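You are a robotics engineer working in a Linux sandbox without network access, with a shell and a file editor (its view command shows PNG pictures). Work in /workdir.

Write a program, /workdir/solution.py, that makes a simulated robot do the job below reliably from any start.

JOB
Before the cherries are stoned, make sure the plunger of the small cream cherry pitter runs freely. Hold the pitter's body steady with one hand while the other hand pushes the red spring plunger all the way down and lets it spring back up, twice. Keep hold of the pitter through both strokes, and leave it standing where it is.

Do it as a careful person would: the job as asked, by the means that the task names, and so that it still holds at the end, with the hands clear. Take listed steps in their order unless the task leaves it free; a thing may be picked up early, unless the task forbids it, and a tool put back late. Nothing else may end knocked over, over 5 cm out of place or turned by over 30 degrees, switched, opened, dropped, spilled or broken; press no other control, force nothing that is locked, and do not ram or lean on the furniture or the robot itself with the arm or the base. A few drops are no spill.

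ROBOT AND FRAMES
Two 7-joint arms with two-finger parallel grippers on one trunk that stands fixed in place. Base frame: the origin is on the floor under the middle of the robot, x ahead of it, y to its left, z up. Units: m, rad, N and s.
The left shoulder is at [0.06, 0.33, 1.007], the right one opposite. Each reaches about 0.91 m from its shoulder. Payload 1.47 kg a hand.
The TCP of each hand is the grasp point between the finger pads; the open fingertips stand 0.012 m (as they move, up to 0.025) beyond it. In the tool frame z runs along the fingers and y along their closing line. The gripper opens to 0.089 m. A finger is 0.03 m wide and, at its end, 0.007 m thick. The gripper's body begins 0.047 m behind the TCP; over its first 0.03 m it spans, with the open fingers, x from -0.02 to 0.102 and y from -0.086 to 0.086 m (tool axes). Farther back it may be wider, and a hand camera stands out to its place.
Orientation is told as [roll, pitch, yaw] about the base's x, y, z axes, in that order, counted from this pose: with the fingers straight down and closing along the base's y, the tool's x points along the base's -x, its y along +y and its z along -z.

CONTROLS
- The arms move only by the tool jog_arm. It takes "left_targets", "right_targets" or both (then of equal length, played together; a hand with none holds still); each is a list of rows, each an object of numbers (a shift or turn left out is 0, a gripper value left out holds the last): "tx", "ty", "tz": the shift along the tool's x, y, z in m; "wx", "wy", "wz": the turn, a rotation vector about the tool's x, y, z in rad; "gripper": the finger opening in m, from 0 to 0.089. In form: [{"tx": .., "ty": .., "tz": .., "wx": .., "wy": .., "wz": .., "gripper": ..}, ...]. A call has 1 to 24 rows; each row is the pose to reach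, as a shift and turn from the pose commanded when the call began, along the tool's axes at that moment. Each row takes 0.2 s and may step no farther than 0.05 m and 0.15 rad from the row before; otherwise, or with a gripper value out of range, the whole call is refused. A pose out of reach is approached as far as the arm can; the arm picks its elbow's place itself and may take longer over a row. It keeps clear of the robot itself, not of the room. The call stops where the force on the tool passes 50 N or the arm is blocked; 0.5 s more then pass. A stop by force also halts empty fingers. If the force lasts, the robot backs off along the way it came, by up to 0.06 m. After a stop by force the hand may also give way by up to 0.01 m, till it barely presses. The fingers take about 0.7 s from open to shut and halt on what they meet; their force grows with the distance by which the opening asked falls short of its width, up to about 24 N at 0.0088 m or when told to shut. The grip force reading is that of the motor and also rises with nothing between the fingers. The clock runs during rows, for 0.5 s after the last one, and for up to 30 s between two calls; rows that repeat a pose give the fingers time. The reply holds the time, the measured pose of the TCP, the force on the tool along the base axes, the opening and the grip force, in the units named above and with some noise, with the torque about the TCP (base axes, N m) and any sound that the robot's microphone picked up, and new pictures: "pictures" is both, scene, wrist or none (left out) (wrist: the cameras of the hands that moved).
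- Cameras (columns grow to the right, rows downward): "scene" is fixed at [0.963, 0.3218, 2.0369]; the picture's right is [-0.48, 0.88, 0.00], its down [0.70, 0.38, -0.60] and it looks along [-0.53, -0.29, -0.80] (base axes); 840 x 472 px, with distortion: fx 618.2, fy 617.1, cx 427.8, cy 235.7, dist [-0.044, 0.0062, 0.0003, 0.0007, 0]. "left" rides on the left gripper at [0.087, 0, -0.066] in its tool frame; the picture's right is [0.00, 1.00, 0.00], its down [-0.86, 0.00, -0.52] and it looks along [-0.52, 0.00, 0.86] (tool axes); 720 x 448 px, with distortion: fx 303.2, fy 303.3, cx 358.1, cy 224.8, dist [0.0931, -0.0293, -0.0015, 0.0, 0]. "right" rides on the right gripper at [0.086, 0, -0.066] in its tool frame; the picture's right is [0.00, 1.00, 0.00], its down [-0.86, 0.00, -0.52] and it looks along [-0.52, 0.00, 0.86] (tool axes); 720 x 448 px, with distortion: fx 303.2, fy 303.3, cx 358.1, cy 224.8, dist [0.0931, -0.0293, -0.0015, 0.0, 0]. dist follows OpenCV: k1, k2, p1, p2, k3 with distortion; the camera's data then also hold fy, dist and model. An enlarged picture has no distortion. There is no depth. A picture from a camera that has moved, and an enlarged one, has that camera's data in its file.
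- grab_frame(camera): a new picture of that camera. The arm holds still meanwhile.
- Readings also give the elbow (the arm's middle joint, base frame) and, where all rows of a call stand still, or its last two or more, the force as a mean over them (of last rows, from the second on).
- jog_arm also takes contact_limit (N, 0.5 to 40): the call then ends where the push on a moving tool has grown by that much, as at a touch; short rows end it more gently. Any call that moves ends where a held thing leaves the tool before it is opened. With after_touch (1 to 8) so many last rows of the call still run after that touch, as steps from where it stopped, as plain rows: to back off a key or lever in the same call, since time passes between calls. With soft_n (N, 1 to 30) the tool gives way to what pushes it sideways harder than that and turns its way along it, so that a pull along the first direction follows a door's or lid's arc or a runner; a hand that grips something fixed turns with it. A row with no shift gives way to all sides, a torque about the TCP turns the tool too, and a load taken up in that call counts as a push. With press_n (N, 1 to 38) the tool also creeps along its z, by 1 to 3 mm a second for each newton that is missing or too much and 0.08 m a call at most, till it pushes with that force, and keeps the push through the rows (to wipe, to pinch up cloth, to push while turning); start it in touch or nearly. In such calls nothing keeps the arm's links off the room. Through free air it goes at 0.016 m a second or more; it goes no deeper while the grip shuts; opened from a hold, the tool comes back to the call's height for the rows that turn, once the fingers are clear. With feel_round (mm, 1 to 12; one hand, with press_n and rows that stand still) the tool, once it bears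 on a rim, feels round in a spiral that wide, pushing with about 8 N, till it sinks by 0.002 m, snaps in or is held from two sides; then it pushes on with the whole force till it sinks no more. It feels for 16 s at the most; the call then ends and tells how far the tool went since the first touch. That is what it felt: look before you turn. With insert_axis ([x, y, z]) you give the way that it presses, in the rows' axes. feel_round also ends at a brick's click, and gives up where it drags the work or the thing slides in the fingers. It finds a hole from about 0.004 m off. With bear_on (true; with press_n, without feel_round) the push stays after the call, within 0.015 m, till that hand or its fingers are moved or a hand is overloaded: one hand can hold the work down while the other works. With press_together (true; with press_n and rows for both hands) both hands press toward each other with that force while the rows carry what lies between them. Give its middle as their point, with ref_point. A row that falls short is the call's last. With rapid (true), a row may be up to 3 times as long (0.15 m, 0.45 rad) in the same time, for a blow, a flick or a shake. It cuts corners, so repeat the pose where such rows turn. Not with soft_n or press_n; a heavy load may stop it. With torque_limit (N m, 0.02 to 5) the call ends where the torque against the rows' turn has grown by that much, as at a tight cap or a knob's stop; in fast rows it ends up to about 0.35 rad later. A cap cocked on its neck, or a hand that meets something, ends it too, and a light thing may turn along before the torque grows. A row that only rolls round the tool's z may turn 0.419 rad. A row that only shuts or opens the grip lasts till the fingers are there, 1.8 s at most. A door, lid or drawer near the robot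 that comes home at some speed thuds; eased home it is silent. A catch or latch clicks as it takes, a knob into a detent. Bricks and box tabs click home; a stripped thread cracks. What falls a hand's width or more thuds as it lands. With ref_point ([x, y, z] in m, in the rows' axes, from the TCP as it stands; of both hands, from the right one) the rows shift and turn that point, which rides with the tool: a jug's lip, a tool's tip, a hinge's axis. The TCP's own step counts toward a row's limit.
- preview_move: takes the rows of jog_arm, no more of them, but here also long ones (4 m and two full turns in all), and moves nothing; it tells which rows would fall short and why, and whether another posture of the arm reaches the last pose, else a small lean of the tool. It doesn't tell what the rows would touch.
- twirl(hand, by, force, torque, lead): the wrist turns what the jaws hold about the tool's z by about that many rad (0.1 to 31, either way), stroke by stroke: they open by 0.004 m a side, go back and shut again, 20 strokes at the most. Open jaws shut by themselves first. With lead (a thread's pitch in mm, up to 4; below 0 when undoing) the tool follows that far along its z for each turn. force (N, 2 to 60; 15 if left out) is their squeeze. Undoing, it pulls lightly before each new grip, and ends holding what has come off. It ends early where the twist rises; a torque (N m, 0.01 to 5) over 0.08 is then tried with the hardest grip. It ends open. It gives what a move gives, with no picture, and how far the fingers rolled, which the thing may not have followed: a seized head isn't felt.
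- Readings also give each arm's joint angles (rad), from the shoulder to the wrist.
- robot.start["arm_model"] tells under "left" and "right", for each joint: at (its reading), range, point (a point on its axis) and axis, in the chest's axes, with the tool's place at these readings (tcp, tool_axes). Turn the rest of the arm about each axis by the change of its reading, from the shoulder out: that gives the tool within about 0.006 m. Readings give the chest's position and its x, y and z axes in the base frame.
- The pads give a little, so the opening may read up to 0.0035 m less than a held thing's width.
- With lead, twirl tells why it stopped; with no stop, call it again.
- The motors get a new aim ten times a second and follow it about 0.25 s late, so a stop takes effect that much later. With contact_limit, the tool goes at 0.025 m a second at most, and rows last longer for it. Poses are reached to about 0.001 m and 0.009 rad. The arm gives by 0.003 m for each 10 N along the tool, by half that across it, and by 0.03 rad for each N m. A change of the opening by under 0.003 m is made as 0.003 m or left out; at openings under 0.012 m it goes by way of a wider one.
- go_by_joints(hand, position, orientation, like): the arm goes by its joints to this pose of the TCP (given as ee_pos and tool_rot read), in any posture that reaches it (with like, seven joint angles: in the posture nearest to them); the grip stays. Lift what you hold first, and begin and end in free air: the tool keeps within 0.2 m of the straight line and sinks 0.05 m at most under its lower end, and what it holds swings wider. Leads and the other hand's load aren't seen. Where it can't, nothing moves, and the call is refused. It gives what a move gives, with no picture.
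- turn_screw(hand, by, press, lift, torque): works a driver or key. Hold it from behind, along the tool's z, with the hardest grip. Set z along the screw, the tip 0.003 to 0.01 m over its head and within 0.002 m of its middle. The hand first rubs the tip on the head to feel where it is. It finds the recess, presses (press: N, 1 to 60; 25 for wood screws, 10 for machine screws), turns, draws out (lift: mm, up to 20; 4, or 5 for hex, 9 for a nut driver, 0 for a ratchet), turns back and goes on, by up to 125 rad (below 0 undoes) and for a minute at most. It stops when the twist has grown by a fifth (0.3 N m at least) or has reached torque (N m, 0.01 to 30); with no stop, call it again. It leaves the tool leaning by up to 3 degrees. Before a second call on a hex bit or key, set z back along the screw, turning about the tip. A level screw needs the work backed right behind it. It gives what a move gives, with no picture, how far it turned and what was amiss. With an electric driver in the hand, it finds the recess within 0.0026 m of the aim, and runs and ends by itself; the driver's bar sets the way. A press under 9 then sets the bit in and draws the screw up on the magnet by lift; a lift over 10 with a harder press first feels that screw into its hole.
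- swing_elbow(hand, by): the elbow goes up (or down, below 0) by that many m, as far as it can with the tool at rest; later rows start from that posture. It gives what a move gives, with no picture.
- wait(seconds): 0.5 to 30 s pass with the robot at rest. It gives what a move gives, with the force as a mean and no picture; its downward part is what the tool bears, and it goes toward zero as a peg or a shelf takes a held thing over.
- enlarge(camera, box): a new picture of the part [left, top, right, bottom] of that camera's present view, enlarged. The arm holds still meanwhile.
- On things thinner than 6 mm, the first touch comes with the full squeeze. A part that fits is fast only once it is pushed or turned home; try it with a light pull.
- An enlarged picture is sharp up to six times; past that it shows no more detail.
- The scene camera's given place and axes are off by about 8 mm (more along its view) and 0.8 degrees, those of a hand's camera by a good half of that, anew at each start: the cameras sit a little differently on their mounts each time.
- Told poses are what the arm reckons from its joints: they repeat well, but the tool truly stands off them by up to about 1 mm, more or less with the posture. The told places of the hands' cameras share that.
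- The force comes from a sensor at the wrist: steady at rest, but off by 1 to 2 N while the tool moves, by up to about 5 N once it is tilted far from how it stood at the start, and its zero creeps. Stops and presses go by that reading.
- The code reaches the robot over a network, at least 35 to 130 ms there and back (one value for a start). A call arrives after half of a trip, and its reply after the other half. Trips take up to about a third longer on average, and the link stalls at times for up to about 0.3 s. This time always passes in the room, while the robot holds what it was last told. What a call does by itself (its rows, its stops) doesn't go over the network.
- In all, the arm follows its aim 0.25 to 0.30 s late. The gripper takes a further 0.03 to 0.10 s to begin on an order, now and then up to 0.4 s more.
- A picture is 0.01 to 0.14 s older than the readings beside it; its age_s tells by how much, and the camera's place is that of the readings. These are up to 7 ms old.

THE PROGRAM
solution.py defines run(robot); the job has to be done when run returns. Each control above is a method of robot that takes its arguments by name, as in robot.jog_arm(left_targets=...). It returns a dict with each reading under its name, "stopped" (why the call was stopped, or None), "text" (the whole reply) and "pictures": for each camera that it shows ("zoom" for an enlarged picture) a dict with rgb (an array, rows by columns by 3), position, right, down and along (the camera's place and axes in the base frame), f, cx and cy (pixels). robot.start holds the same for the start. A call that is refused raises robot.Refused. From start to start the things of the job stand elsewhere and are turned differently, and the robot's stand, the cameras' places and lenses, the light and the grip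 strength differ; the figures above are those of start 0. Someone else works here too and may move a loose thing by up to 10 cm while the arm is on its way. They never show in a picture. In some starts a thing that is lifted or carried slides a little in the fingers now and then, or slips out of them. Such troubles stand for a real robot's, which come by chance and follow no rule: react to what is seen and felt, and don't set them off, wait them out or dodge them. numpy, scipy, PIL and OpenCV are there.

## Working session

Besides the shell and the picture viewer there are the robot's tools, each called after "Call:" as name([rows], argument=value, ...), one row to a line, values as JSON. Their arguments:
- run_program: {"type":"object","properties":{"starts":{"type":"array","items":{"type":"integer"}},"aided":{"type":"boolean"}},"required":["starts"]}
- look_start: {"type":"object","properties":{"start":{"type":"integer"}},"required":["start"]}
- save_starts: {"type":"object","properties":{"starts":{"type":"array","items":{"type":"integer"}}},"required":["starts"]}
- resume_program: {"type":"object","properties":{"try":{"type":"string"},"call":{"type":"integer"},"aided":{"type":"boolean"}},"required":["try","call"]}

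Start 0 reads:
time: 0.0
left_ee_pos: [0.2984, 0.1164, 1.2834]
left_tool_rot: [0.0, 0.002, 0.0]
left_wrist_force: [0.0, 0.0, 0.0]
left_torque: [0.0, 0.0, 0.0]
left_grip_width: 0.0887
left_grip_force: 0.1
left_joint angles: [0.771, -0.26, -0.03, 1.353, -0.007, 2.049, -2.403]
left_elbow: [0.044, 0.3479, 1.3038]
right_ee_pos: [0.2928, -0.1304, 1.2835]
right_tool_rot: [0.0, 0.0, -0.002]
right_wrist_force: [0.0, 0.0, 0.0]
right_torque: [0.0, 0.0, 0.0]
right_grip_width: 0.0887
right_grip_force: 0.1
right_joint angles: [0.775, -0.3, -0.045, 1.388, -0.014, 2.054, -2.414]
right_elbow: [0.0352, -0.357, 1.3021]
chest position: [0.0001, 0.0, 1.0072]
chest axes: [[1.0, -0.0002, 0.0], [0.0002, 1.0, 0.0], [0.0, 0.0, 1.0]]
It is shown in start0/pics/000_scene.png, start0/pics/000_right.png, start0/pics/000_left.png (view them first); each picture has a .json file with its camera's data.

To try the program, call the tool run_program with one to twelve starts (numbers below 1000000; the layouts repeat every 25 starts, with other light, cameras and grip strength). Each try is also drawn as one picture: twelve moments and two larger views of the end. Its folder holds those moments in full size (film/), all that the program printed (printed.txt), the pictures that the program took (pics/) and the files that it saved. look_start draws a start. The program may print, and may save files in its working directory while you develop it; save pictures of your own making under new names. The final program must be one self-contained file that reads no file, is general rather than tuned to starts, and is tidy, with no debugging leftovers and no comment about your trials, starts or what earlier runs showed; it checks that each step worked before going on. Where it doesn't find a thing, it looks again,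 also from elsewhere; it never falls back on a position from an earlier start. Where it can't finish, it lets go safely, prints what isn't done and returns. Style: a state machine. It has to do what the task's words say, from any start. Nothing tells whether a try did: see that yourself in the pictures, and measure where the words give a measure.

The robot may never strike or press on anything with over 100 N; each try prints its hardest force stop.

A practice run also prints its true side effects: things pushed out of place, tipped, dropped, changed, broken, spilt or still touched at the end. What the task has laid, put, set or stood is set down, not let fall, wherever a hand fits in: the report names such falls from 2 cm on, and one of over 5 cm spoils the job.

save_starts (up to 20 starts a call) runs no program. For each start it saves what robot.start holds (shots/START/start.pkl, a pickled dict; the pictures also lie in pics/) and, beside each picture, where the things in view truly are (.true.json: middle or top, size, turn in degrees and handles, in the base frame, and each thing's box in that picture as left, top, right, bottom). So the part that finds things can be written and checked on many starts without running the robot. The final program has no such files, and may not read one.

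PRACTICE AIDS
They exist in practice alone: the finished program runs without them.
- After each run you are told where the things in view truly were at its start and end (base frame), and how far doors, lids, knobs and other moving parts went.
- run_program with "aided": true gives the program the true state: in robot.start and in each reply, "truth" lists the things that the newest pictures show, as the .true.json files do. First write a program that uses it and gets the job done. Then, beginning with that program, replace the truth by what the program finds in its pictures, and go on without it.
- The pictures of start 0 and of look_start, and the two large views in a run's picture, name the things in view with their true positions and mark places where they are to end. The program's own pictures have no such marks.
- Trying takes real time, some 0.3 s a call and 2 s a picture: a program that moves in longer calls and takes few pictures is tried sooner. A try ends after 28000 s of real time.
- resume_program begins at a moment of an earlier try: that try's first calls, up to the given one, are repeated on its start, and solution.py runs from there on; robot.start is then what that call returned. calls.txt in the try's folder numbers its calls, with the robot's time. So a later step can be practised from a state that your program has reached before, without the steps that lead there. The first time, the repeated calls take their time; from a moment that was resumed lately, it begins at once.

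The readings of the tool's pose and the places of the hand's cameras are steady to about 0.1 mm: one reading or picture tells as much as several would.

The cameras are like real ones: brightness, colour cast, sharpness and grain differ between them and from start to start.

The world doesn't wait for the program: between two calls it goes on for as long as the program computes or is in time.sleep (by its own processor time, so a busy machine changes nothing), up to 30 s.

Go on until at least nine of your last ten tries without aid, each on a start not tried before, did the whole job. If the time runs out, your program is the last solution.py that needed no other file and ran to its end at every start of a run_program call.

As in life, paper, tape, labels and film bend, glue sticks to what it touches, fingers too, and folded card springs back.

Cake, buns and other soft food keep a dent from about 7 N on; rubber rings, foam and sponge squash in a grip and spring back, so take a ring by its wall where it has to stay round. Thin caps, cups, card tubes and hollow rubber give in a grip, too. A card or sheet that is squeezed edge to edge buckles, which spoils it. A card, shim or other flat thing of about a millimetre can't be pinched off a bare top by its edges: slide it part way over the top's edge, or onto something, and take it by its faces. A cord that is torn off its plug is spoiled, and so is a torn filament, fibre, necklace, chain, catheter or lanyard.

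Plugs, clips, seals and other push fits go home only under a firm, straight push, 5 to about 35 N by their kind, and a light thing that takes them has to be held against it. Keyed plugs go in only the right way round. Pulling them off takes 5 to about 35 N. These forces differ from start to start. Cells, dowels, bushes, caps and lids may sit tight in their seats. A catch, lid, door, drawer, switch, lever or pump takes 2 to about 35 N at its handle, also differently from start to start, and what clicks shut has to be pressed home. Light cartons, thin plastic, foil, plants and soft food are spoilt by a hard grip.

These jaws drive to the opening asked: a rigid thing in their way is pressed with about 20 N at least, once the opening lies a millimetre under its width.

```bash
cd /workdir; ls -laR . | head -50; cat start0/pics/*.json; nproc; python3 -V
```

```text
.:
total 16
drwxr-xr-x  4 agent agent 4096 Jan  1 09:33 .
drwxr-xr-x 22 root  root  4096 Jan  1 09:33 ..
drwxr-xr-x  2 agent agent 4096 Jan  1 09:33 pics
drwxr-xr-x  3 agent agent 4096 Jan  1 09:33 start0

./pics:
total 8
drwxr-xr-x 2 agent agent 4096 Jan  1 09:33 .
drwxr-xr-x 4 agent agent 4096 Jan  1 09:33 ..

./start0:
total 12
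drwxr-xr-x 3 agent agent 4096 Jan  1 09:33 .
drwxr-xr-x 4 agent agent 4096 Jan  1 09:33 ..
drwxr-xr-x 2 agent agent 4096 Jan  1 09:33 pics

./start0/pics:
total 1336
drwxr-xr-x 2 agent agent   4096 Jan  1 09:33 .
drwxr-xr-x 3 agent agent   4096 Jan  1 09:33 ..
-rw-r--r-- 1 agent agent    273 Jan  1  1970 000_left.json
-rw-r--r-- 1 agent agent 375731 Jan  1  1970 000_left.png
-rw-r--r-- 1 agent agent    272 Jan  1  1970 000_right.json
-rw-r--r-- 1 agent agent 369904 Jan  1  1970 000_right.png
-rw-r--r-- 1 agent agent    274 Jan  1  1970 000_scene.json
-rw-r--r-- 1 agent agent 597524 Jan  1  1970 000_scene.png
{"position": [0.2118, 0.1169, 1.3493], "right": [-0.0007, 1.0, -0.0009], "down": [0.8568, 0.0011, 0.5155], "along": [0.5155, -0.0004, -0.8568], "f": 303.2, "cx": 358.1, "cy": 224.8, "fy": 303.3, "dist": [0.0931, -0.0293, -0.0015, 0.0, 0], "model": "radial", "age_s": 0.034}{"position": [0.2058, -0.1298, 1.3481], "right": [0.0003, 1.0, 0.0005], "down": [0.8563, -0.0004, 0.5165], "along": [0.5165, 0.0003, -0.8563], "f": 303.2, "cx": 358.1, "cy": 224.8, "fy": 303.3, "dist": [0.0931, -0.0293, -0.0015, 0.0, 0], "model": "radial", "age_s": 0.049}{"position": [0.963, 0.3218, 2.0369], "right": [-0.4766, 0.8791, 0.0], "down": [0.7006, 0.3798, -0.6041], "along": [-0.5311, -0.2879, -0.7969], "f": 618.2, "cx": 427.8, "cy": 235.7, "fy": 617.1, "dist": [-0.044, 0.0062, 0.0003, 0.0007, 0], "model": "radial", "age_s": 0.093}2
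Python 3.13.15
```

View /workdir/start0/pics/000_scene.png

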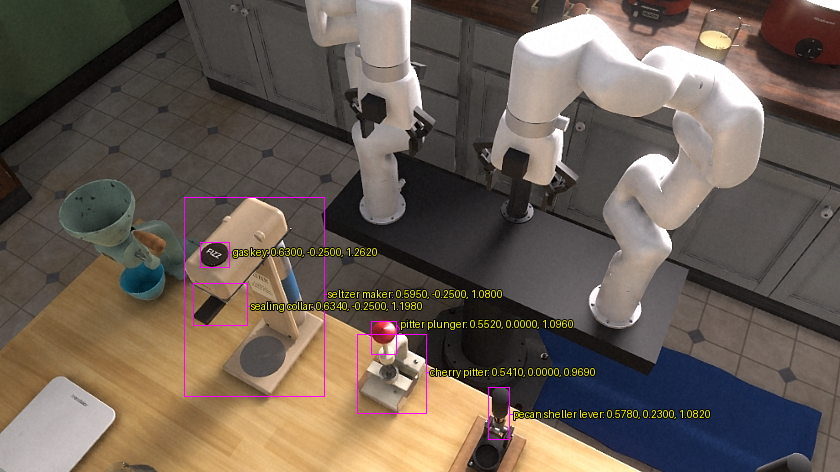

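View /workdir/start0/pics/000_right.png

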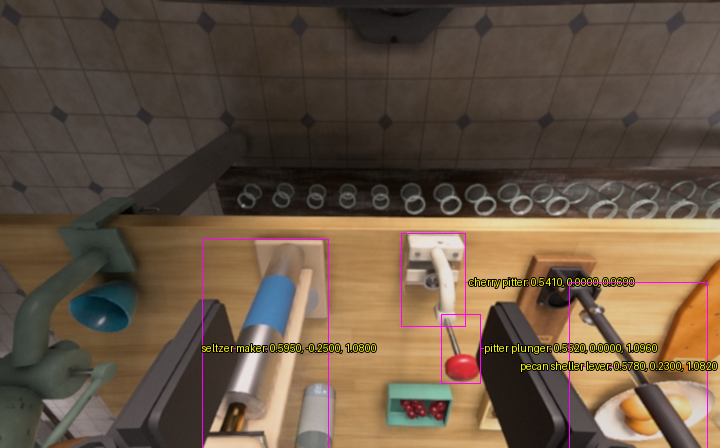

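View /workdir/start0/pics/000_left.png

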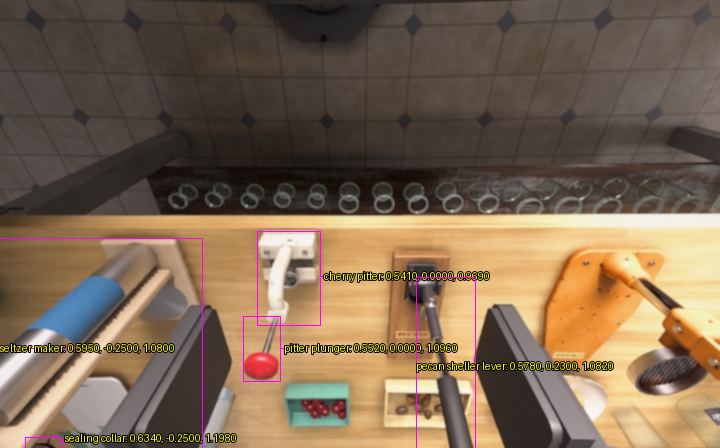

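Call:
save_starts(starts=[0,1,2,3,4,5,6,7,8,9,10,11,12,13,14])

```text
shots/0: start.pkl, pics/000_scene.true.json, pics/000_right.true.json, pics/000_left.true.json
shots/1: start.pkl, pics/000_scene.true.json, pics/000_right.true.json, pics/000_left.true.json
shots/2: start.pkl, pics/000_scene.true.json, pics/000_right.true.json, pics/000_left.true.json
shots/3: start.pkl, pics/000_scene.true.json, pics/000_right.true.json, pics/000_left.true.json
shots/4: start.pkl, pics/000_scene.true.json, pics/000_right.true.json, pics/000_left.true.json
shots/5: start.pkl, pics/000_scene.true.json, pics/000_right.true.json, pics/000_left.true.json
shots/6: start.pkl, pics/000_scene.true.json, pics/000_right.true.json, pics/000_left.true.json
shots/7: start.pkl, pics/000_scene.true.json, pics/000_right.true.json, pics/000_left.true.json
shots/8: start.pkl, pics/000_scene.true.json, pics/000_right.true.json, pics/000_left.true.json
shots/9: start.pkl, pics/000_scene.true.json, pics/000_right.true.json, pics/000_left.true.json
shots/10: start.pkl, pics/000_scene.true.json, pics/000_right.true.json, pics/000_left.true.json
shots/11: start.pkl, pics/000_scene.true.json, pics/000_right.true.json, pics/000_left.true.json
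shots/12: start.pkl, pics/000_scene.true.json, pics/000_right.true.json, pics/000_left.true.json
shots/13: start.pkl, pics/000_scene.true.json, pics/000_right.true.json, pics/000_left.true.json
shots/14: start.pkl, pics/000_scene.true.json, pics/000_right.true.json, pics/000_left.true.json
```

```bash
cd /workdir; ls shots/0 shots/0/pics; cat shots/0/pics/000_scene.true.json; echo; python3 -c "
import pickle,json
d=pickle.load(open('shots/0/start.pkl','rb'))
for k,v in d.items():
    if k=='pictures':
        for c,p in v.items(): print(c,{a:(b if a!='rgb' else b.shape) for a,b in p.items()})
    else: print(k,':',v)
"
for i in $(seq 0 14); do python3 - <<E
import json
for c in ['scene']:
    t=json.load(open('shots/$i/pics/000_%s.true.json'%c))
    print($i, t if $i<0 else '')
    for x in (t if isinstance(t,list) else t.get('things',t)):
        if 'pitter' in str(x): print('   ',x)
E
done
```

```text
shots/0:
pics
start.pkl

shots/0/pics:
000_left.json
000_left.png
000_left.true.json
000_right.json
000_right.png
000_right.true.json
000_scene.json
000_scene.png
000_scene.true.json
{"time_s": 0.0, "things": [{"name": "cherry pitter", "centre": [0.541, 0.0, 0.969], "size": [0.09, 0.111, 0.138], "yaw": 90.0, "tilt": 0, "foot_top_z": [0.9, 1.038], "box": [357, 334, 426, 413]}, {"name": "pitter plunger", "centre": [0.552, 0.0, 1.096], "handles": [[0.552, 0.0, 1.122]], "moves": "slides", "axis": [0.0, 0.0, -1.0], "now": -0.0, "shut_open": [0.0, 0.066], "box": [371, 321, 396, 354]}, {"name": "seltzer maker", "centre": [0.595, -0.25, 1.08], "size": [0.12, 0.19, 0.36], "yaw": 90.0, "tilt": 0, "foot_top_z": [0.9, 1.26], "box": [184, 197, 324, 396]}, {"name": "gas key", "centre": [0.63, -0.25, 1.262], "handles": [[0.63, -0.25, 1.265]], "moves": "slides", "axis": [0.0, 0.0, -1.0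], "now": -0.0, "shut_open": [0.0, 0.002], "box": [200, 242, 229, 267]}, {"name": "pecan sheller lever", "centre": [0.578, 0.23, 1.082], "handles": [[0.59, 0.23, 1.151]], "moves": "turns", "axis": [0.0, -1.0, 0.0], "pivot": [0.556, 0.23, 0.959], "now": 80.0, "shut_open": [0.0, 80.0], "box": [488, 387, 509, 439]}, {"name": "sealing collar", "centre": [0.634, -0.25, 1.198], "handles": [[0.69, -0.25, 1.17]], "moves": "slides", "axis": [0.0, 0.0, -1.0], "now": 0.0006, "shut_open": [0.0, 0.037], "box": [193, 283, 247, 325]}]}
stopped : None
text : time: 0.0
left_ee_pos: [0.2984, 0.1164, 1.2834]
left_tool_rot: [0.0, 0.002, 0.0]
left_wrist_force: [0.0, 0.0, 0.0]
left_torque: [0.0, 0.0, 0.0]
left_grip_width: 0.0887
left_grip_force: 0.1
left_joint angles: [0.771, -0.26, -0.03, 1.353, -0.007, 2.049, -2.403]
left_elbow: [0.044, 0.3479, 1.3038]
right_ee_pos: [0.2928, -0.1304, 1.2835]
right_tool_rot: [0.0, 0.0, -0.002]
right_wrist_force: [0.0, 0.0, 0.0]
right_torque: [0.0, 0.0, 0.0]
right_grip_width: 0.0887
right_grip_force: 0.1
right_joint angles: [0.775, -0.3, -0.045, 1.388, -0.014, 2.054, -2.414]
right_elbow: [0.0352, -0.357, 1.3021]
chest position: [0.0001, 0.0, 1.0072]
chest axes: [[1.0, -0.0002, 0.0], [0.0002, 1.0, 0.0], [0.0, 0.0, 1.0]]
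time : 0.0
left_ee_pos : [0.2984, 0.1164, 1.2834]
left_tool_rot : [0.0, 0.002, 0.0]
left_wrist_force : [0.0, 0.0, 0.0]
left_torque : [0.0, 0.0, 0.0]
left_grip_width : 0.0887
left_grip_force : 0.1
left_joint angles : [0.771, -0.26, -0.03, 1.353, -0.007, 2.049, -2.403]
left_elbow : [0.044, 0.3479, 1.3038]
right_ee_pos : [0.2928, -0.1304, 1.2835]
right_tool_rot : [0.0, 0.0, -0.002]
right_wrist_force : [0.0, 0.0, 0.0]
right_torque : [0.0, 0.0, 0.0]
right_grip_width : 0.0887
right_grip_force : 0.1
right_joint angles : [0.775, -0.3, -0.045, 1.388, -0.014, 2.054, -2.414]
right_elbow : [0.0352, -0.357, 1.3021]
chest position : [0.0001, 0.0, 1.0072]
chest axes : [[1.0, -0.0002, 0.0], [0.0002, 1.0, 0.0], [0.0, 0.0, 1.0]]
scene {'position': array([0.963 , 0.3218, 2.0369]), 'right': array([-0.4766,  0.8791,  0.    ]), 'down': array([ 0.7006,  0.3798, -0.6041]), 'along': array([-0.5311, -0.2879, -0.7969]), 'f': 618.2, 'cx': 427.8, 'cy': 235.7, 'fy': 617.1, 'dist': array([-0.044 ,  0.0062,  0.0003,  0.0007,  0.    ]), 'model': 'radial', 'age_s': 0.093, 'rgb': (472, 840, 3)}
right {'position': array([ 0.2058, -0.1298,  1.3481]), 'right': array([3.e-04, 1.e+00, 5.e-04]), 'down': array([ 8.563e-01, -4.000e-04,  5.165e-01]), 'along': array([ 5.165e-01,  3.000e-04, -8.563e-01]), 'f': 303.2, 'cx': 358.1, 'cy': 224.8, 'fy': 303.3, 'dist': array([ 0.0931, -0.0293, -0.0015,  0.    ,  0.    ]), 'model': 'radial', 'age_s': 0.049, 'rgb': (448, 720, 3)}
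left {'position': array([0.2118, 0.1169, 1.3493]), 'right': array([-7.e-04,  1.e+00, -9.e-04]), 'down': array([0.8568, 0.0011, 0.5155]), 'along': array([ 5.155e-01, -4.000e-04, -8.568e-01]), 'f': 303.2, 'cx': 358.1, 'cy': 224.8, 'fy': 303.3, 'dist': array([ 0.0931, -0.0293, -0.0015,  0.    ,  0.    ]), 'model': 'radial', 'age_s': 0.034, 'rgb': (448, 720, 3)}
arm_model : {'left': {'at': [0.77213, -0.2597, -0.03037, 1.35211, -0.00733, 2.04919, -2.40262], 'range': [[-3.05433, 3.05433], [-2.02458, 2.05949], [-3.05433, 3.05433], [-0.05236, 3.15905], [-3.05433, 3.05433], [-1.65806, 3.10669], [-3.05433, 3.05433]], 'point': [[0.06, 0.33, 0.0], [0.06, 0.33, 0.0], [0.0061, 0.3825, 0.2832], [0.0436, 0.3482, 0.2967], [0.2425, 0.168, 0.5231], [0.2425, 0.168, 0.5231], [0.2985, 0.1167, 0.426]], 'axis': [[0.0, 0.0, -1.0], [0.6976, 0.7165, 0.0], [0.1839, -0.1791, -0.9665], [0.6763, 0.7366, -0.0078], [-0.6564, 0.5978, -0.4602], [0.6738, 0.7389, -0.0014], [0.0011, 0.0008, 1.0]], 'slides': [False, False, False, False, False, False, False], 'tcp': [0.2984, 0.1166, 0.2762], 'tool_axes': [[-1.0, 0.0004, 0.0011], [0.0004, 1.0, -0.0008], [-0.0011, -0.0008, -1.0]]}, 'right': {'at': [0.77562, -0.30037, -0.04468, 1.38771, -0.01431, 2.05373, -2.41379], 'range': [[-3.05433, 3.05433], [-2.02458, 2.05949], [-3.05433, 3.05433], [-0.05236, 3.15905], [-3.05433, 3.05433], [-1.65806, 3.10669], [-3.05433, 3.05433]], 'point': [[0.06, -0.33, 0.0], [0.06, -0.33, 0.0], [-0.0019, -0.3907, 0.2799], [0.0355, -0.3573, 0.2954], [0.2361, -0.1807, 0.5231], [0.2361, -0.1807, 0.5231], [0.293, -0.1302, 0.4262]], 'axis': [[0.0, 0.0, 1.0], [-0.7002, 0.714, 0.0], [-0.2113, -0.2072, 0.9552], [-0.669, 0.7431, 0.0132], [0.6622, 0.5879, 0.4646], [-0.6641, 0.7476, 0.0005], [-0.0002, 0.0005, -1.0]], 'slides': [False, False, False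, False, False, False, False], 'tcp': [0.2929, -0.1301, 0.2764], 'tool_axes': [[-1.0, 0.0015, 0.0002], [0.0015, 1.0, 0.0005], [-0.0002, 0.0005, -1.0]]}}
0 
    {'name': 'cherry pitter', 'centre': [0.541, 0.0, 0.969], 'size': [0.09, 0.111, 0.138], 'yaw': 90.0, 'tilt': 0, 'foot_top_z': [0.9, 1.038], 'box': [357, 334, 426, 413]}
    {'name': 'pitter plunger', 'centre': [0.552, 0.0, 1.096], 'handles': [[0.552, 0.0, 1.122]], 'moves': 'slides', 'axis': [0.0, 0.0, -1.0], 'now': -0.0, 'shut_open': [0.0, 0.066], 'box': [371, 321, 396, 354]}
1 
    {'name': 'cherry pitter', 'centre': [0.639, -0.1, 0.969], 'size': [0.09, 0.111, 0.138], 'yaw': 90.0, 'tilt': 0, 'foot_top_z': [0.9, 1.038], 'box': [262, 348, 358, 459]}
    {'name': 'pitter plunger', 'centre': [0.65, -0.1, 1.096], 'handles': [[0.65, -0.1, 1.122]], 'moves': 'slides', 'axis': [0.0, 0.0, -1.0], 'now': -0.0, 'shut_open': [0.0, 0.066], 'box': [266, 299, 301, 358]}
2 
    {'name': 'cherry pitter', 'centre': [0.751, 0.0, 0.969], 'size': [0.09, 0.111, 0.138], 'yaw': 90.0, 'tilt': 0, 'foot_top_z': [0.9, 1.038], 'box': [483, 355, 575, 449]}
    {'name': 'pitter plunger', 'centre': [0.762, 0.0, 1.096], 'handles': [[0.762, 0.0, 1.122]], 'moves': 'slides', 'axis': [0.0, 0.0, -1.0], 'now': -0.0, 'shut_open': [0.0, 0.066], 'box': [540, 336, 573, 378]}
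3 
    {'name': 'cherry pitter', 'centre': [0.584, 0.0, 0.969], 'size': [0.09, 0.111, 0.138], 'yaw': 90.0, 'tilt': 0, 'foot_top_z': [0.9, 1.038], 'box': [295, 339, 381, 435]}
    {'name': 'pitter plunger', 'centre': [0.595, 0.0, 1.096], 'handles': [[0.595, 0.0, 1.122]], 'moves': 'slides', 'axis': [0.0, 0.0, -1.0], 'now': -0.0, 'shut_open': [0.0, 0.066], 'box': [292, 297, 329, 351]}
4 
    {'name': 'cherry pitter', 'centre': [0.639, 0.158, 0.969], 'size': [0.09, 0.111, 0.138], 'yaw': 90.0, 'tilt': 0, 'foot_top_z': [0.9, 1.038], 'box': [482, 341, 578, 445]}
    {'name': 'pitter plunger', 'centre': [0.65, 0.158, 1.096], 'handles': [[0.65, 0.158, 1.122]], 'moves': 'slides', 'axis': [0.0, 0.0, -1.0], 'now': -0.0, 'shut_open': [0.0, 0.066], 'box': [536, 321, 572, 368]}
5 
    {'name': 'cherry pitter', 'centre': [0.611, 0.0, 0.969], 'size': [0.09, 0.111, 0.138], 'yaw': 90.0, 'tilt': 0, 'foot_top_z': [0.9, 1.038], 'box': [284, 349, 367, 440]}
    {'name': 'pitter plunger', 'centre': [0.622, 0.0, 1.096], 'handles': [[0.622, 0.0, 1.122]], 'moves': 'slides', 'axis': [0.0, 0.0, -1.0], 'now': -0.0, 'shut_open': [0.0, 0.066], 'box': [280, 309, 316, 361]}
6 
    {'name': 'cherry pitter', 'centre': [0.639, -0.115, 0.969], 'size': [0.09, 0.111, 0.138], 'yaw': 90.0, 'tilt': 0, 'foot_top_z': [0.9, 1.038], 'box': [312, 374, 406, 483]}
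    {'name': 'pitter plunger', 'centre': [0.65, -0.115, 1.096], 'handles': [[0.65, -0.115, 1.122]], 'moves': 'slides', 'axis': [0.0, 0.0, -1.0], 'now': -0.0, 'shut_open': [0.0, 0.066], 'box': [328, 336, 364, 396]}
7 
    {'name': 'cherry pitter', 'centre': [0.689, -0.049, 0.969], 'size': [0.09, 0.111, 0.138], 'yaw': 90.0, 'tilt': 0, 'foot_top_z': [0.9, 1.038], 'box': [342, 328, 414, 420]}
    {'name': 'pitter plunger', 'centre': [0.7, -0.049, 1.096], 'handles': [[0.7, -0.049, 1.122]], 'moves': 'slides', 'axis': [0.0, 0.0, -1.0], 'now': -0.0, 'shut_open': [0.0, 0.066], 'box': [358, 297, 384, 343]}
8 
    {'name': 'cherry pitter', 'centre': [0.594, 0.0, 0.969], 'size': [0.09, 0.111, 0.138], 'yaw': 90.0, 'tilt': 0, 'foot_top_z': [0.9, 1.038], 'box': [262, 372, 368, 483]}
    {'name': 'pitter plunger', 'centre': [0.605, 0.0, 1.096], 'handles': [[0.605, 0.0, 1.122]], 'moves': 'slides', 'axis': [0.0, 0.0, -1.0], 'now': -0.0, 'shut_open': [0.0, 0.066], 'box': [269, 326, 309, 393]}
9 
    {'name': 'cherry pitter', 'centre': [0.589, -0.047, 0.969], 'size': [0.09, 0.111, 0.138], 'yaw': 90.0, 'tilt': 0, 'foot_top_z': [0.9, 1.038], 'box': [309, 356, 403, 466]}
    {'name': 'pitter plunger', 'centre': [0.6, -0.047, 1.096], 'handles': [[0.6, -0.047, 1.122]], 'moves': 'slides', 'axis': [0.0, 0.0, -1.0], 'now': -0.0, 'shut_open': [0.0, 0.066], 'box': [322, 338, 358, 387]}
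10 
    {'name': 'cherry pitter', 'centre': [0.589, 0.093, 0.969], 'size': [0.09, 0.111, 0.138], 'yaw': 90.0, 'tilt': 0, 'foot_top_z': [0.9, 1.038], 'box': [271, 376, 383, 483]}
    {'name': 'pitter plunger', 'centre': [0.6, 0.093, 1.096], 'handles': [[0.6, 0.093, 1.122]], 'moves': 'slides', 'axis': [0.0, 0.0, -1.0], 'now': -0.0, 'shut_open': [0.0, 0.066], 'box': [286, 326, 325, 392]}
11 
    {'name': 'cherry pitter', 'centre': [0.639, -0.061, 0.969], 'size': [0.09, 0.111, 0.138], 'yaw': 90.0, 'tilt': 0, 'foot_top_z': [0.9, 1.038], 'box': [298, 373, 399, 483]}
    {'name': 'pitter plunger', 'centre': [0.65, -0.061, 1.096], 'handles': [[0.65, -0.061, 1.122]], 'moves': 'slides', 'axis': [0.0, 0.0, -1.0], 'now': -0.0, 'shut_open': [0.0, 0.066], 'box': [318, 330, 356, 402]}
12 
    {'name': 'cherry pitter', 'centre': [0.544, 0.0, 0.969], 'size': [0.09, 0.111, 0.138], 'yaw': 90.0, 'tilt': 0, 'foot_top_z': [0.9, 1.038], 'box': [307, 333, 390, 423]}
    {'name': 'pitter plunger', 'centre': [0.555, 0.0, 1.096], 'handles': [[0.555, 0.0, 1.122]], 'moves': 'slides', 'axis': [0.0, 0.0, -1.0], 'now': -0.0, 'shut_open': [0.0, 0.066], 'box': [308, 295, 344, 345]}
13 
    {'name': 'cherry pitter', 'centre': [0.639, 0.116, 0.969], 'size': [0.09, 0.111, 0.138], 'yaw': 90.0, 'tilt': 0, 'foot_top_z': [0.9, 1.038], 'box': [513, 357, 610, 469]}
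    {'name': 'pitter plunger', 'centre': [0.65, 0.116, 1.096], 'handles': [[0.65, 0.116, 1.122]], 'moves': 'slides', 'axis': [0.0, 0.0, -1.0], 'now': -0.0, 'shut_open': [0.0, 0.066], 'box': [570, 307, 606, 373]}
14 
    {'name': 'cherry pitter', 'centre': [0.639, -0.145, 0.969], 'size': [0.09, 0.111, 0.138], 'yaw': 90.0, 'tilt': 0, 'foot_top_z': [0.9, 1.038], 'box': [267, 343, 357, 439]}
    {'name': 'pitter plunger', 'centre': [0.65, -0.145, 1.096], 'handles': [[0.65, -0.145, 1.122]], 'moves': 'slides', 'axis': [0.0, 0.0, -1.0], 'now': -0.0, 'shut_open': [0.0, 0.066], 'box': [268, 302, 301, 354]}
```

```bash
cd /workdir; mkdir -p view; python3 - <<E
from PIL import Image
for cam in ['scene','left']:
  for g in range(3):
    ims=[Image.open('shots/%d/pics/000_%s.png'%(i,cam)).convert('RGB') for i in range(g*6,min(15,g*6+6))]
    w,h=ims[0].size
    M=Image.new('RGB',(w*2,h*3))
    for k,im in enumerate(ims): M.paste(im,((k%2)*w,(k//2)*h))
    M.save('view/m_%s_%d.png'%(cam,g))
E
```

```text
(no output)
```

View /workdir/view/m_scene_0.png

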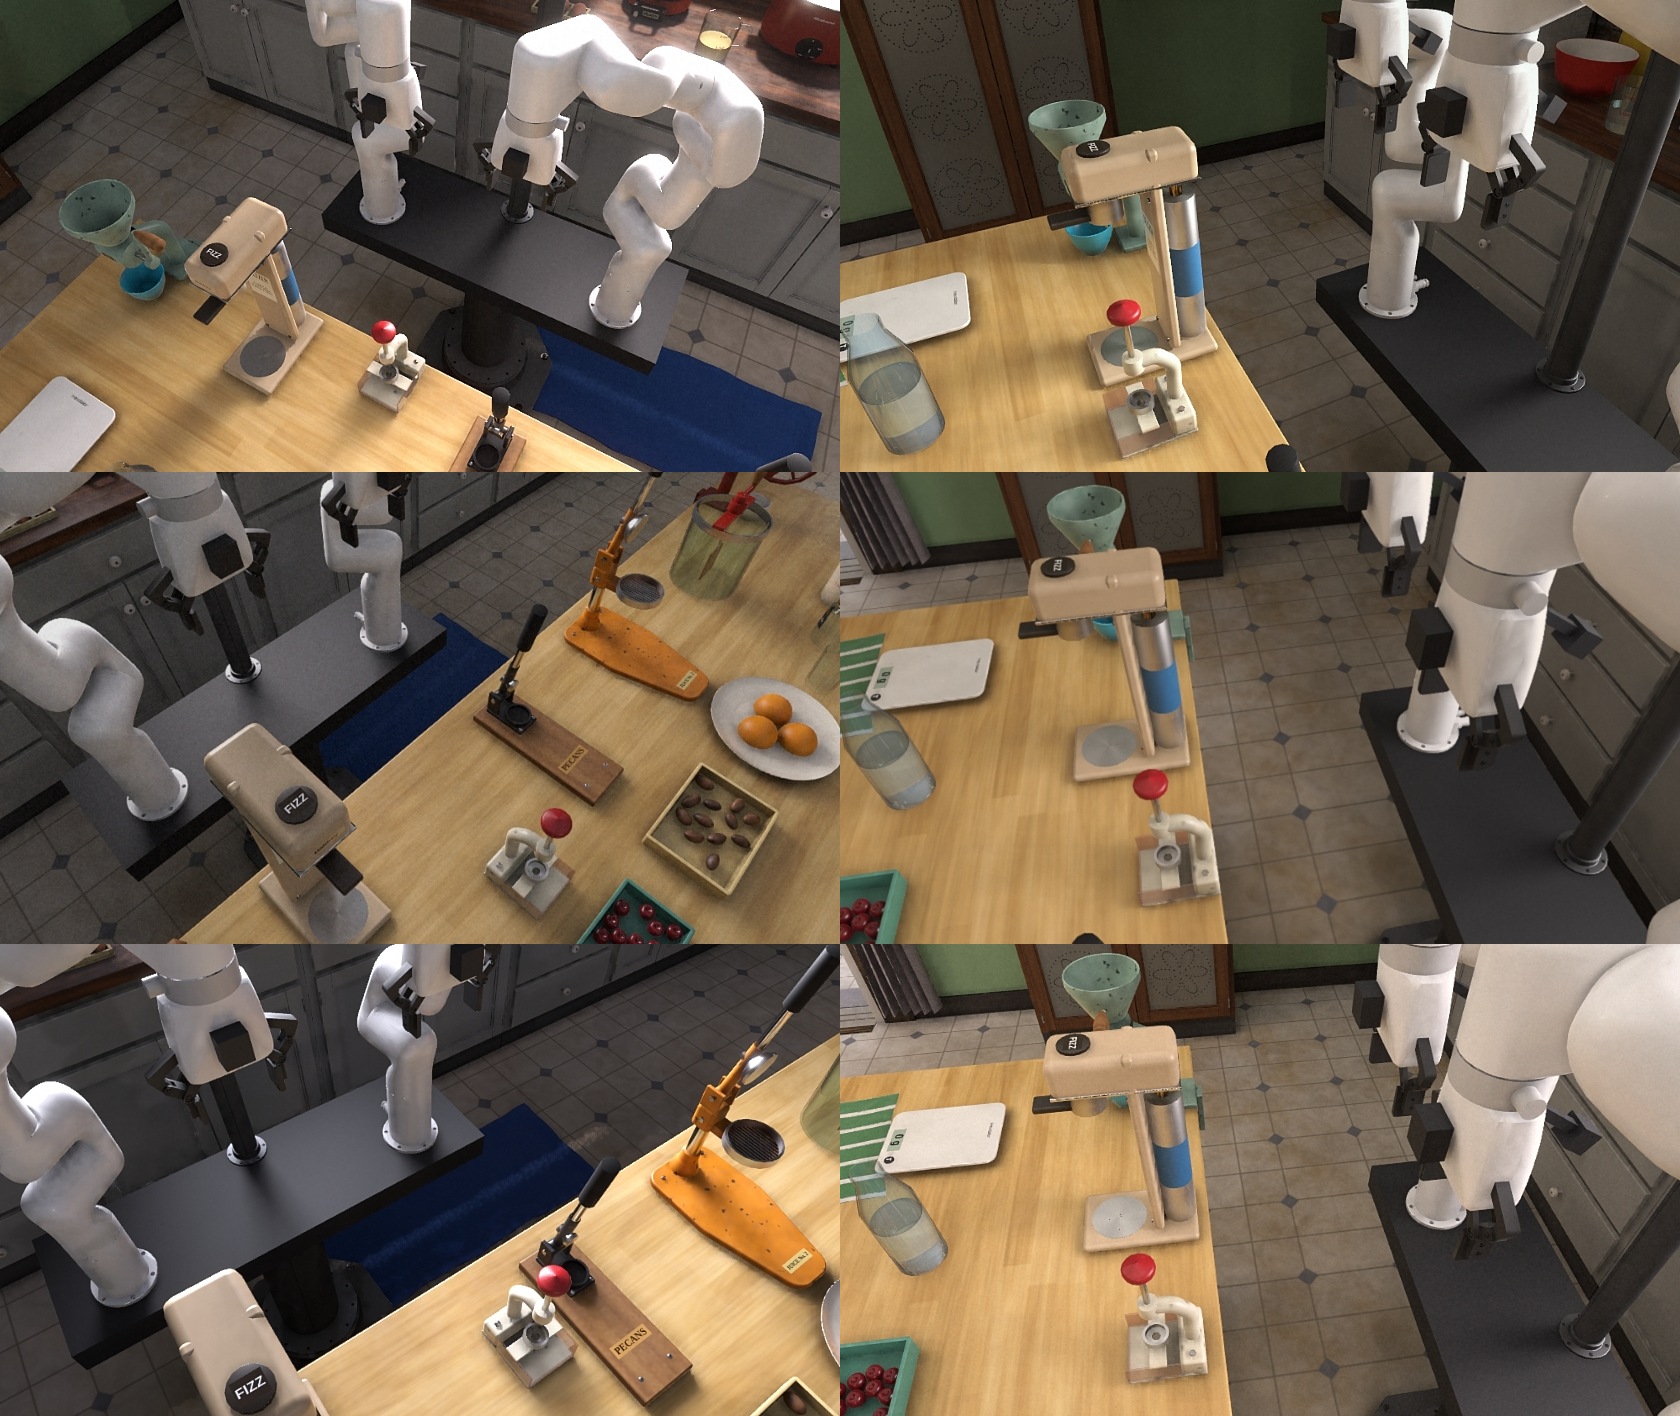

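View /workdir/view/m_scene_1.png

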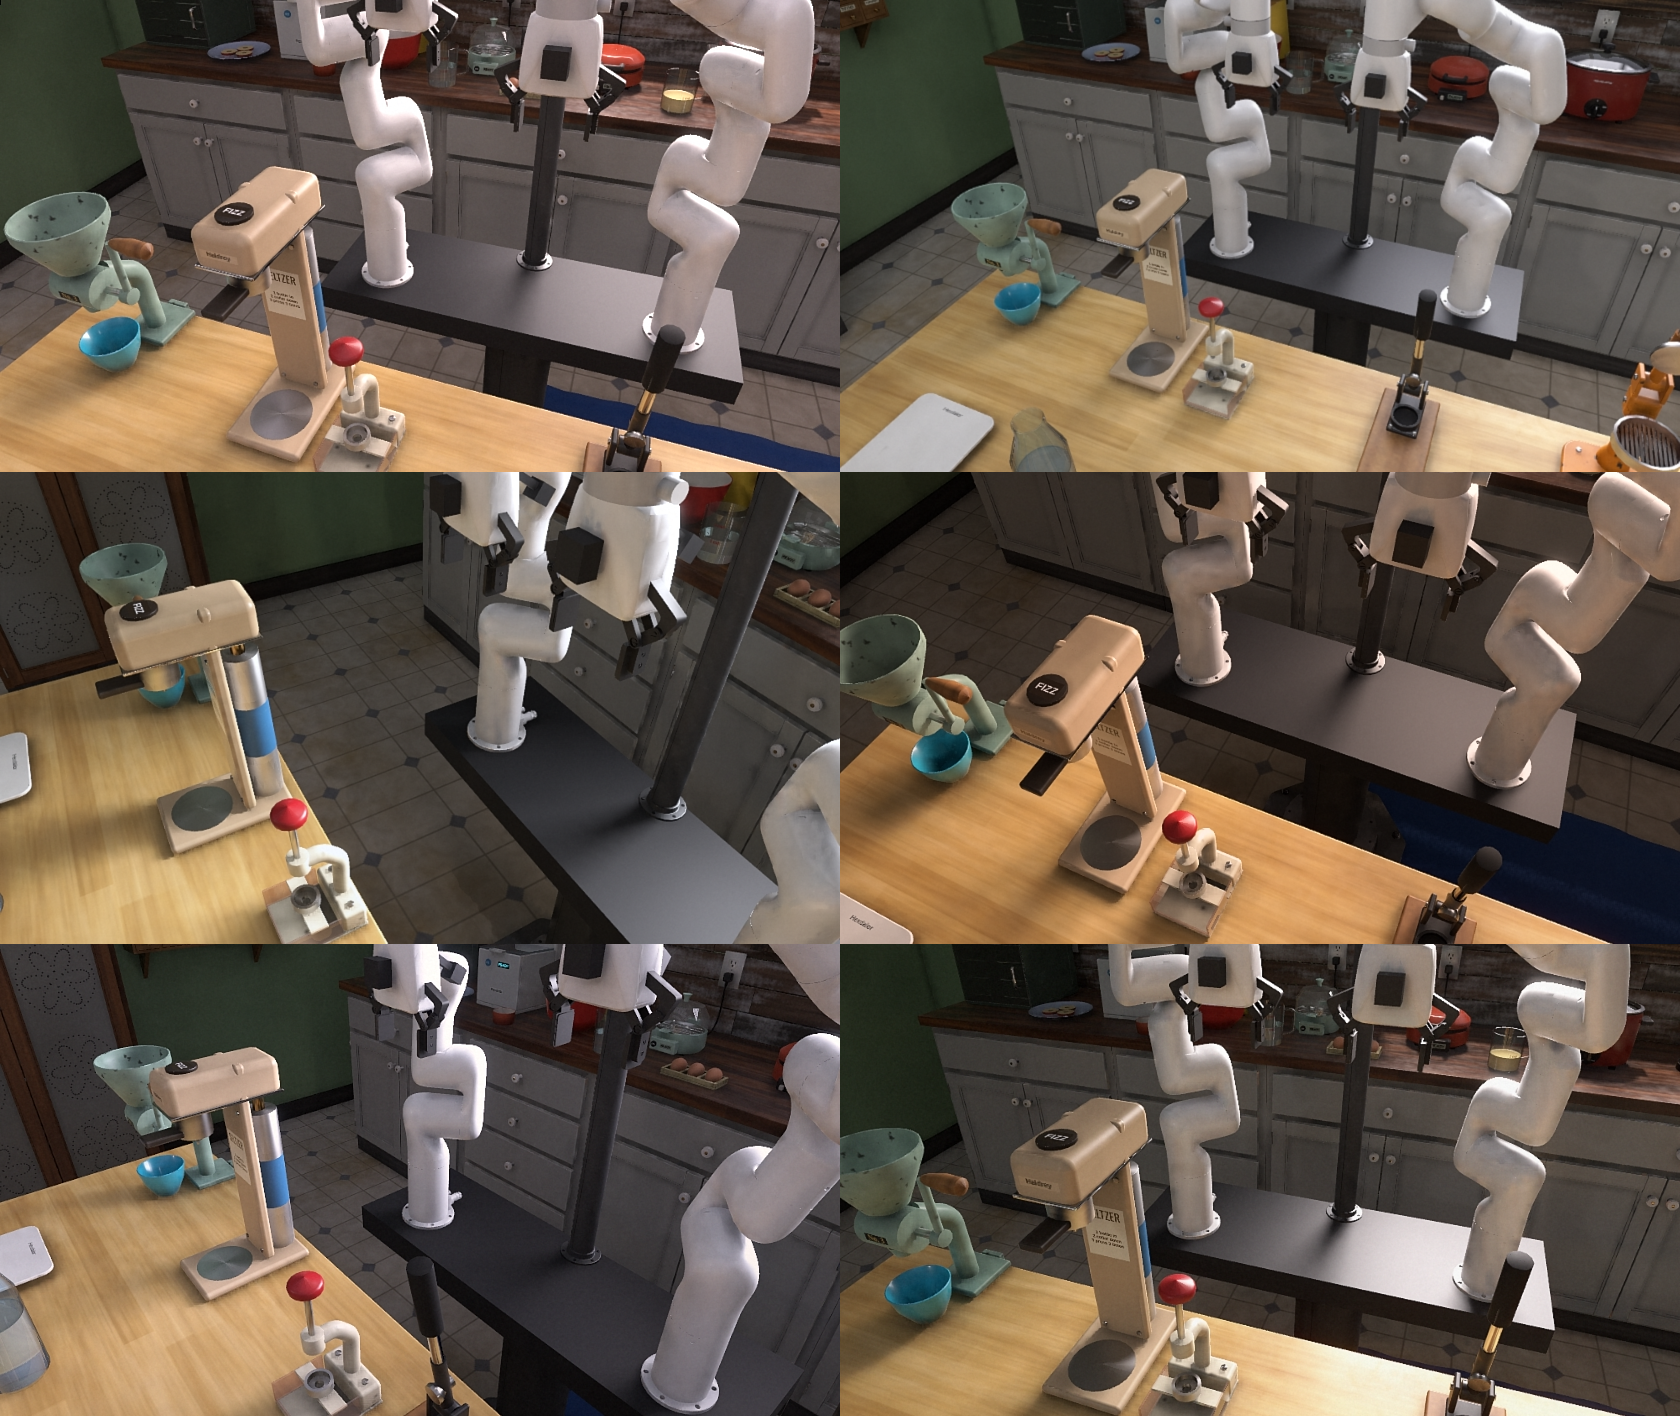

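View /workdir/view/m_left_0.png

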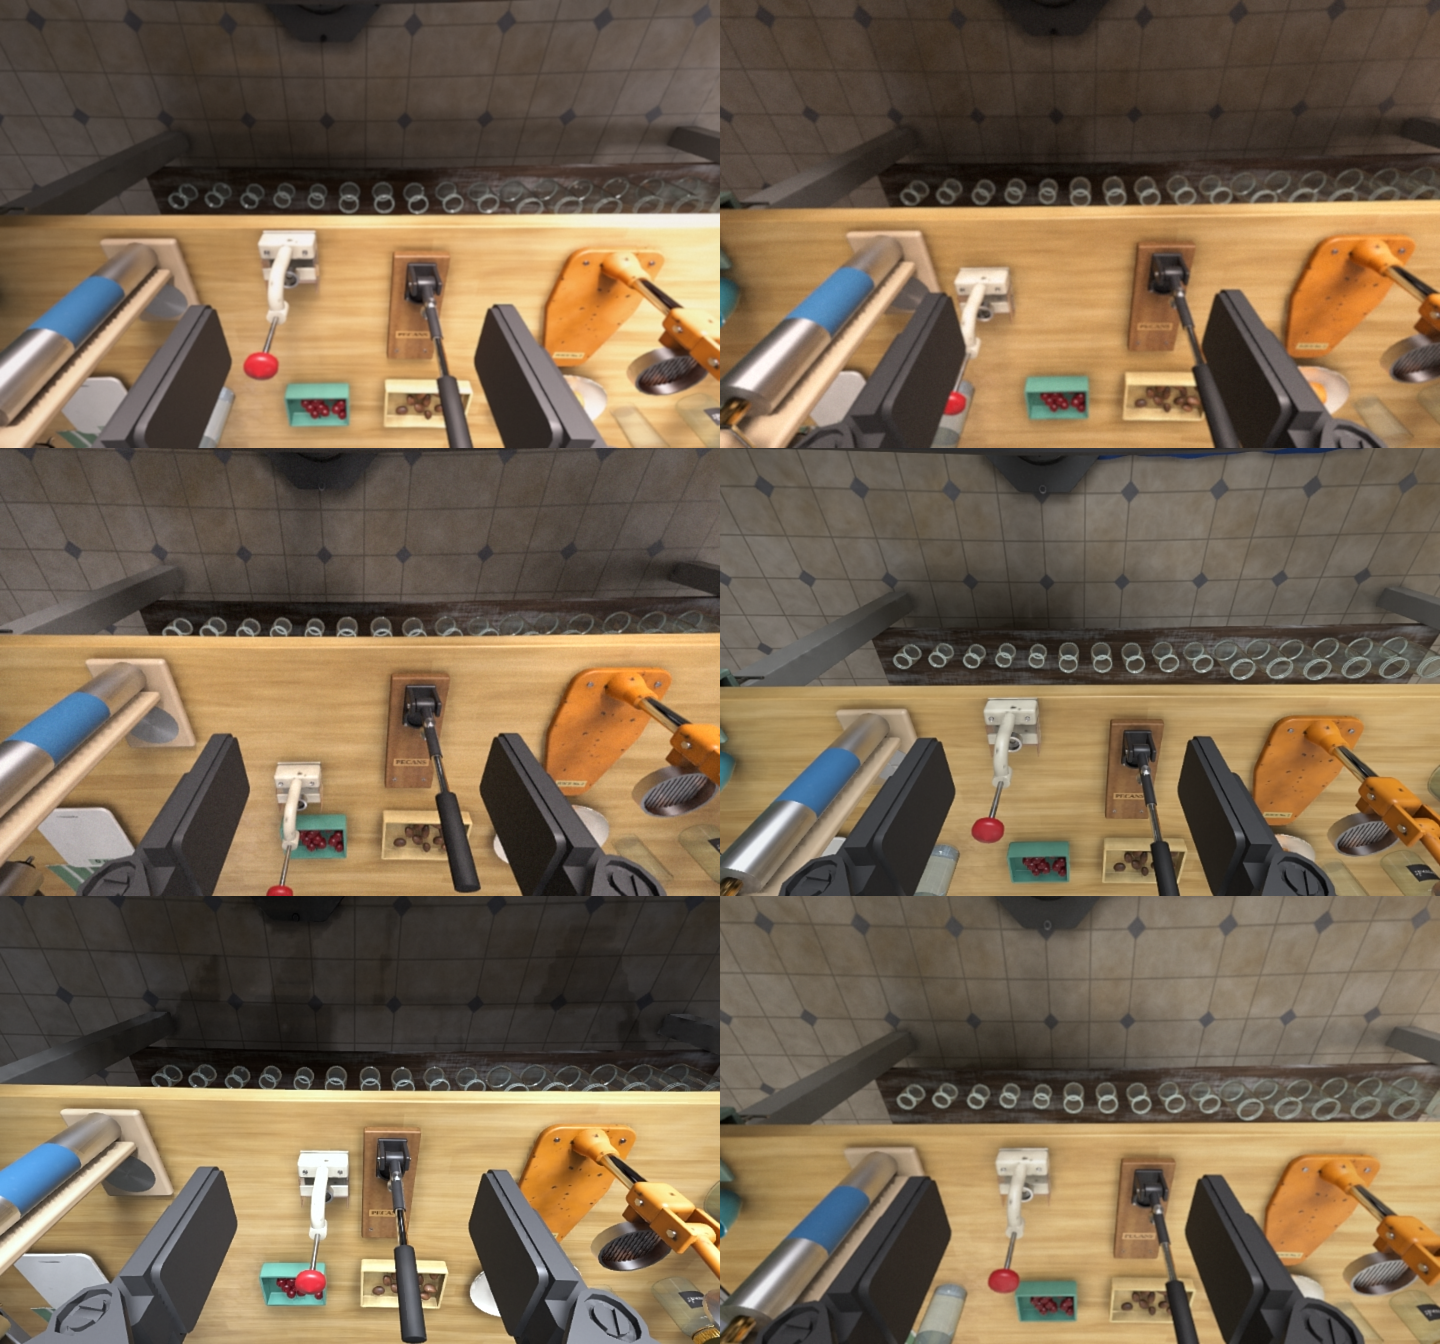

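Call:
save_starts(starts=[15,16,17,18,19,20,21,22,23,24,25,26,27,54,106])

```text
shots/15: start.pkl, pics/000_scene.true.json, pics/000_right.true.json, pics/000_left.true.json
shots/16: start.pkl, pics/000_scene.true.json, pics/000_right.true.json, pics/000_left.true.json
shots/17: start.pkl, pics/000_scene.true.json, pics/000_right.true.json, pics/000_left.true.json
shots/18: start.pkl, pics/000_scene.true.json, pics/000_right.true.json, pics/000_left.true.json
shots/19: start.pkl, pics/000_scene.true.json, pics/000_right.true.json, pics/000_left.true.json
shots/20: start.pkl, pics/000_scene.true.json, pics/000_right.true.json, pics/000_left.true.json
shots/21: start.pkl, pics/000_scene.true.json, pics/000_right.true.json, pics/000_left.true.json
shots/22: start.pkl, pics/000_scene.true.json, pics/000_right.true.json, pics/000_left.true.json
shots/23: start.pkl, pics/000_scene.true.json, pics/000_right.true.json, pics/000_left.true.json
shots/24: start.pkl, pics/000_scene.true.json, pics/000_right.true.json, pics/000_left.true.json
shots/25: start.pkl, pics/000_scene.true.json, pics/000_right.true.json, pics/000_left.true.json
shots/26: start.pkl, pics/000_scene.true.json, pics/000_right.true.json, pics/000_left.true.json
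shots/27: start.pkl, pics/000_scene.true.json, pics/000_right.true.json, pics/000_left.true.json
shots/54: start.pkl, pics/000_scene.true.json, pics/000_right.true.json, pics/000_left.true.json
shots/106: start.pkl, pics/000_scene.true.json, pics/000_right.true.json, pics/000_left.true.json
```

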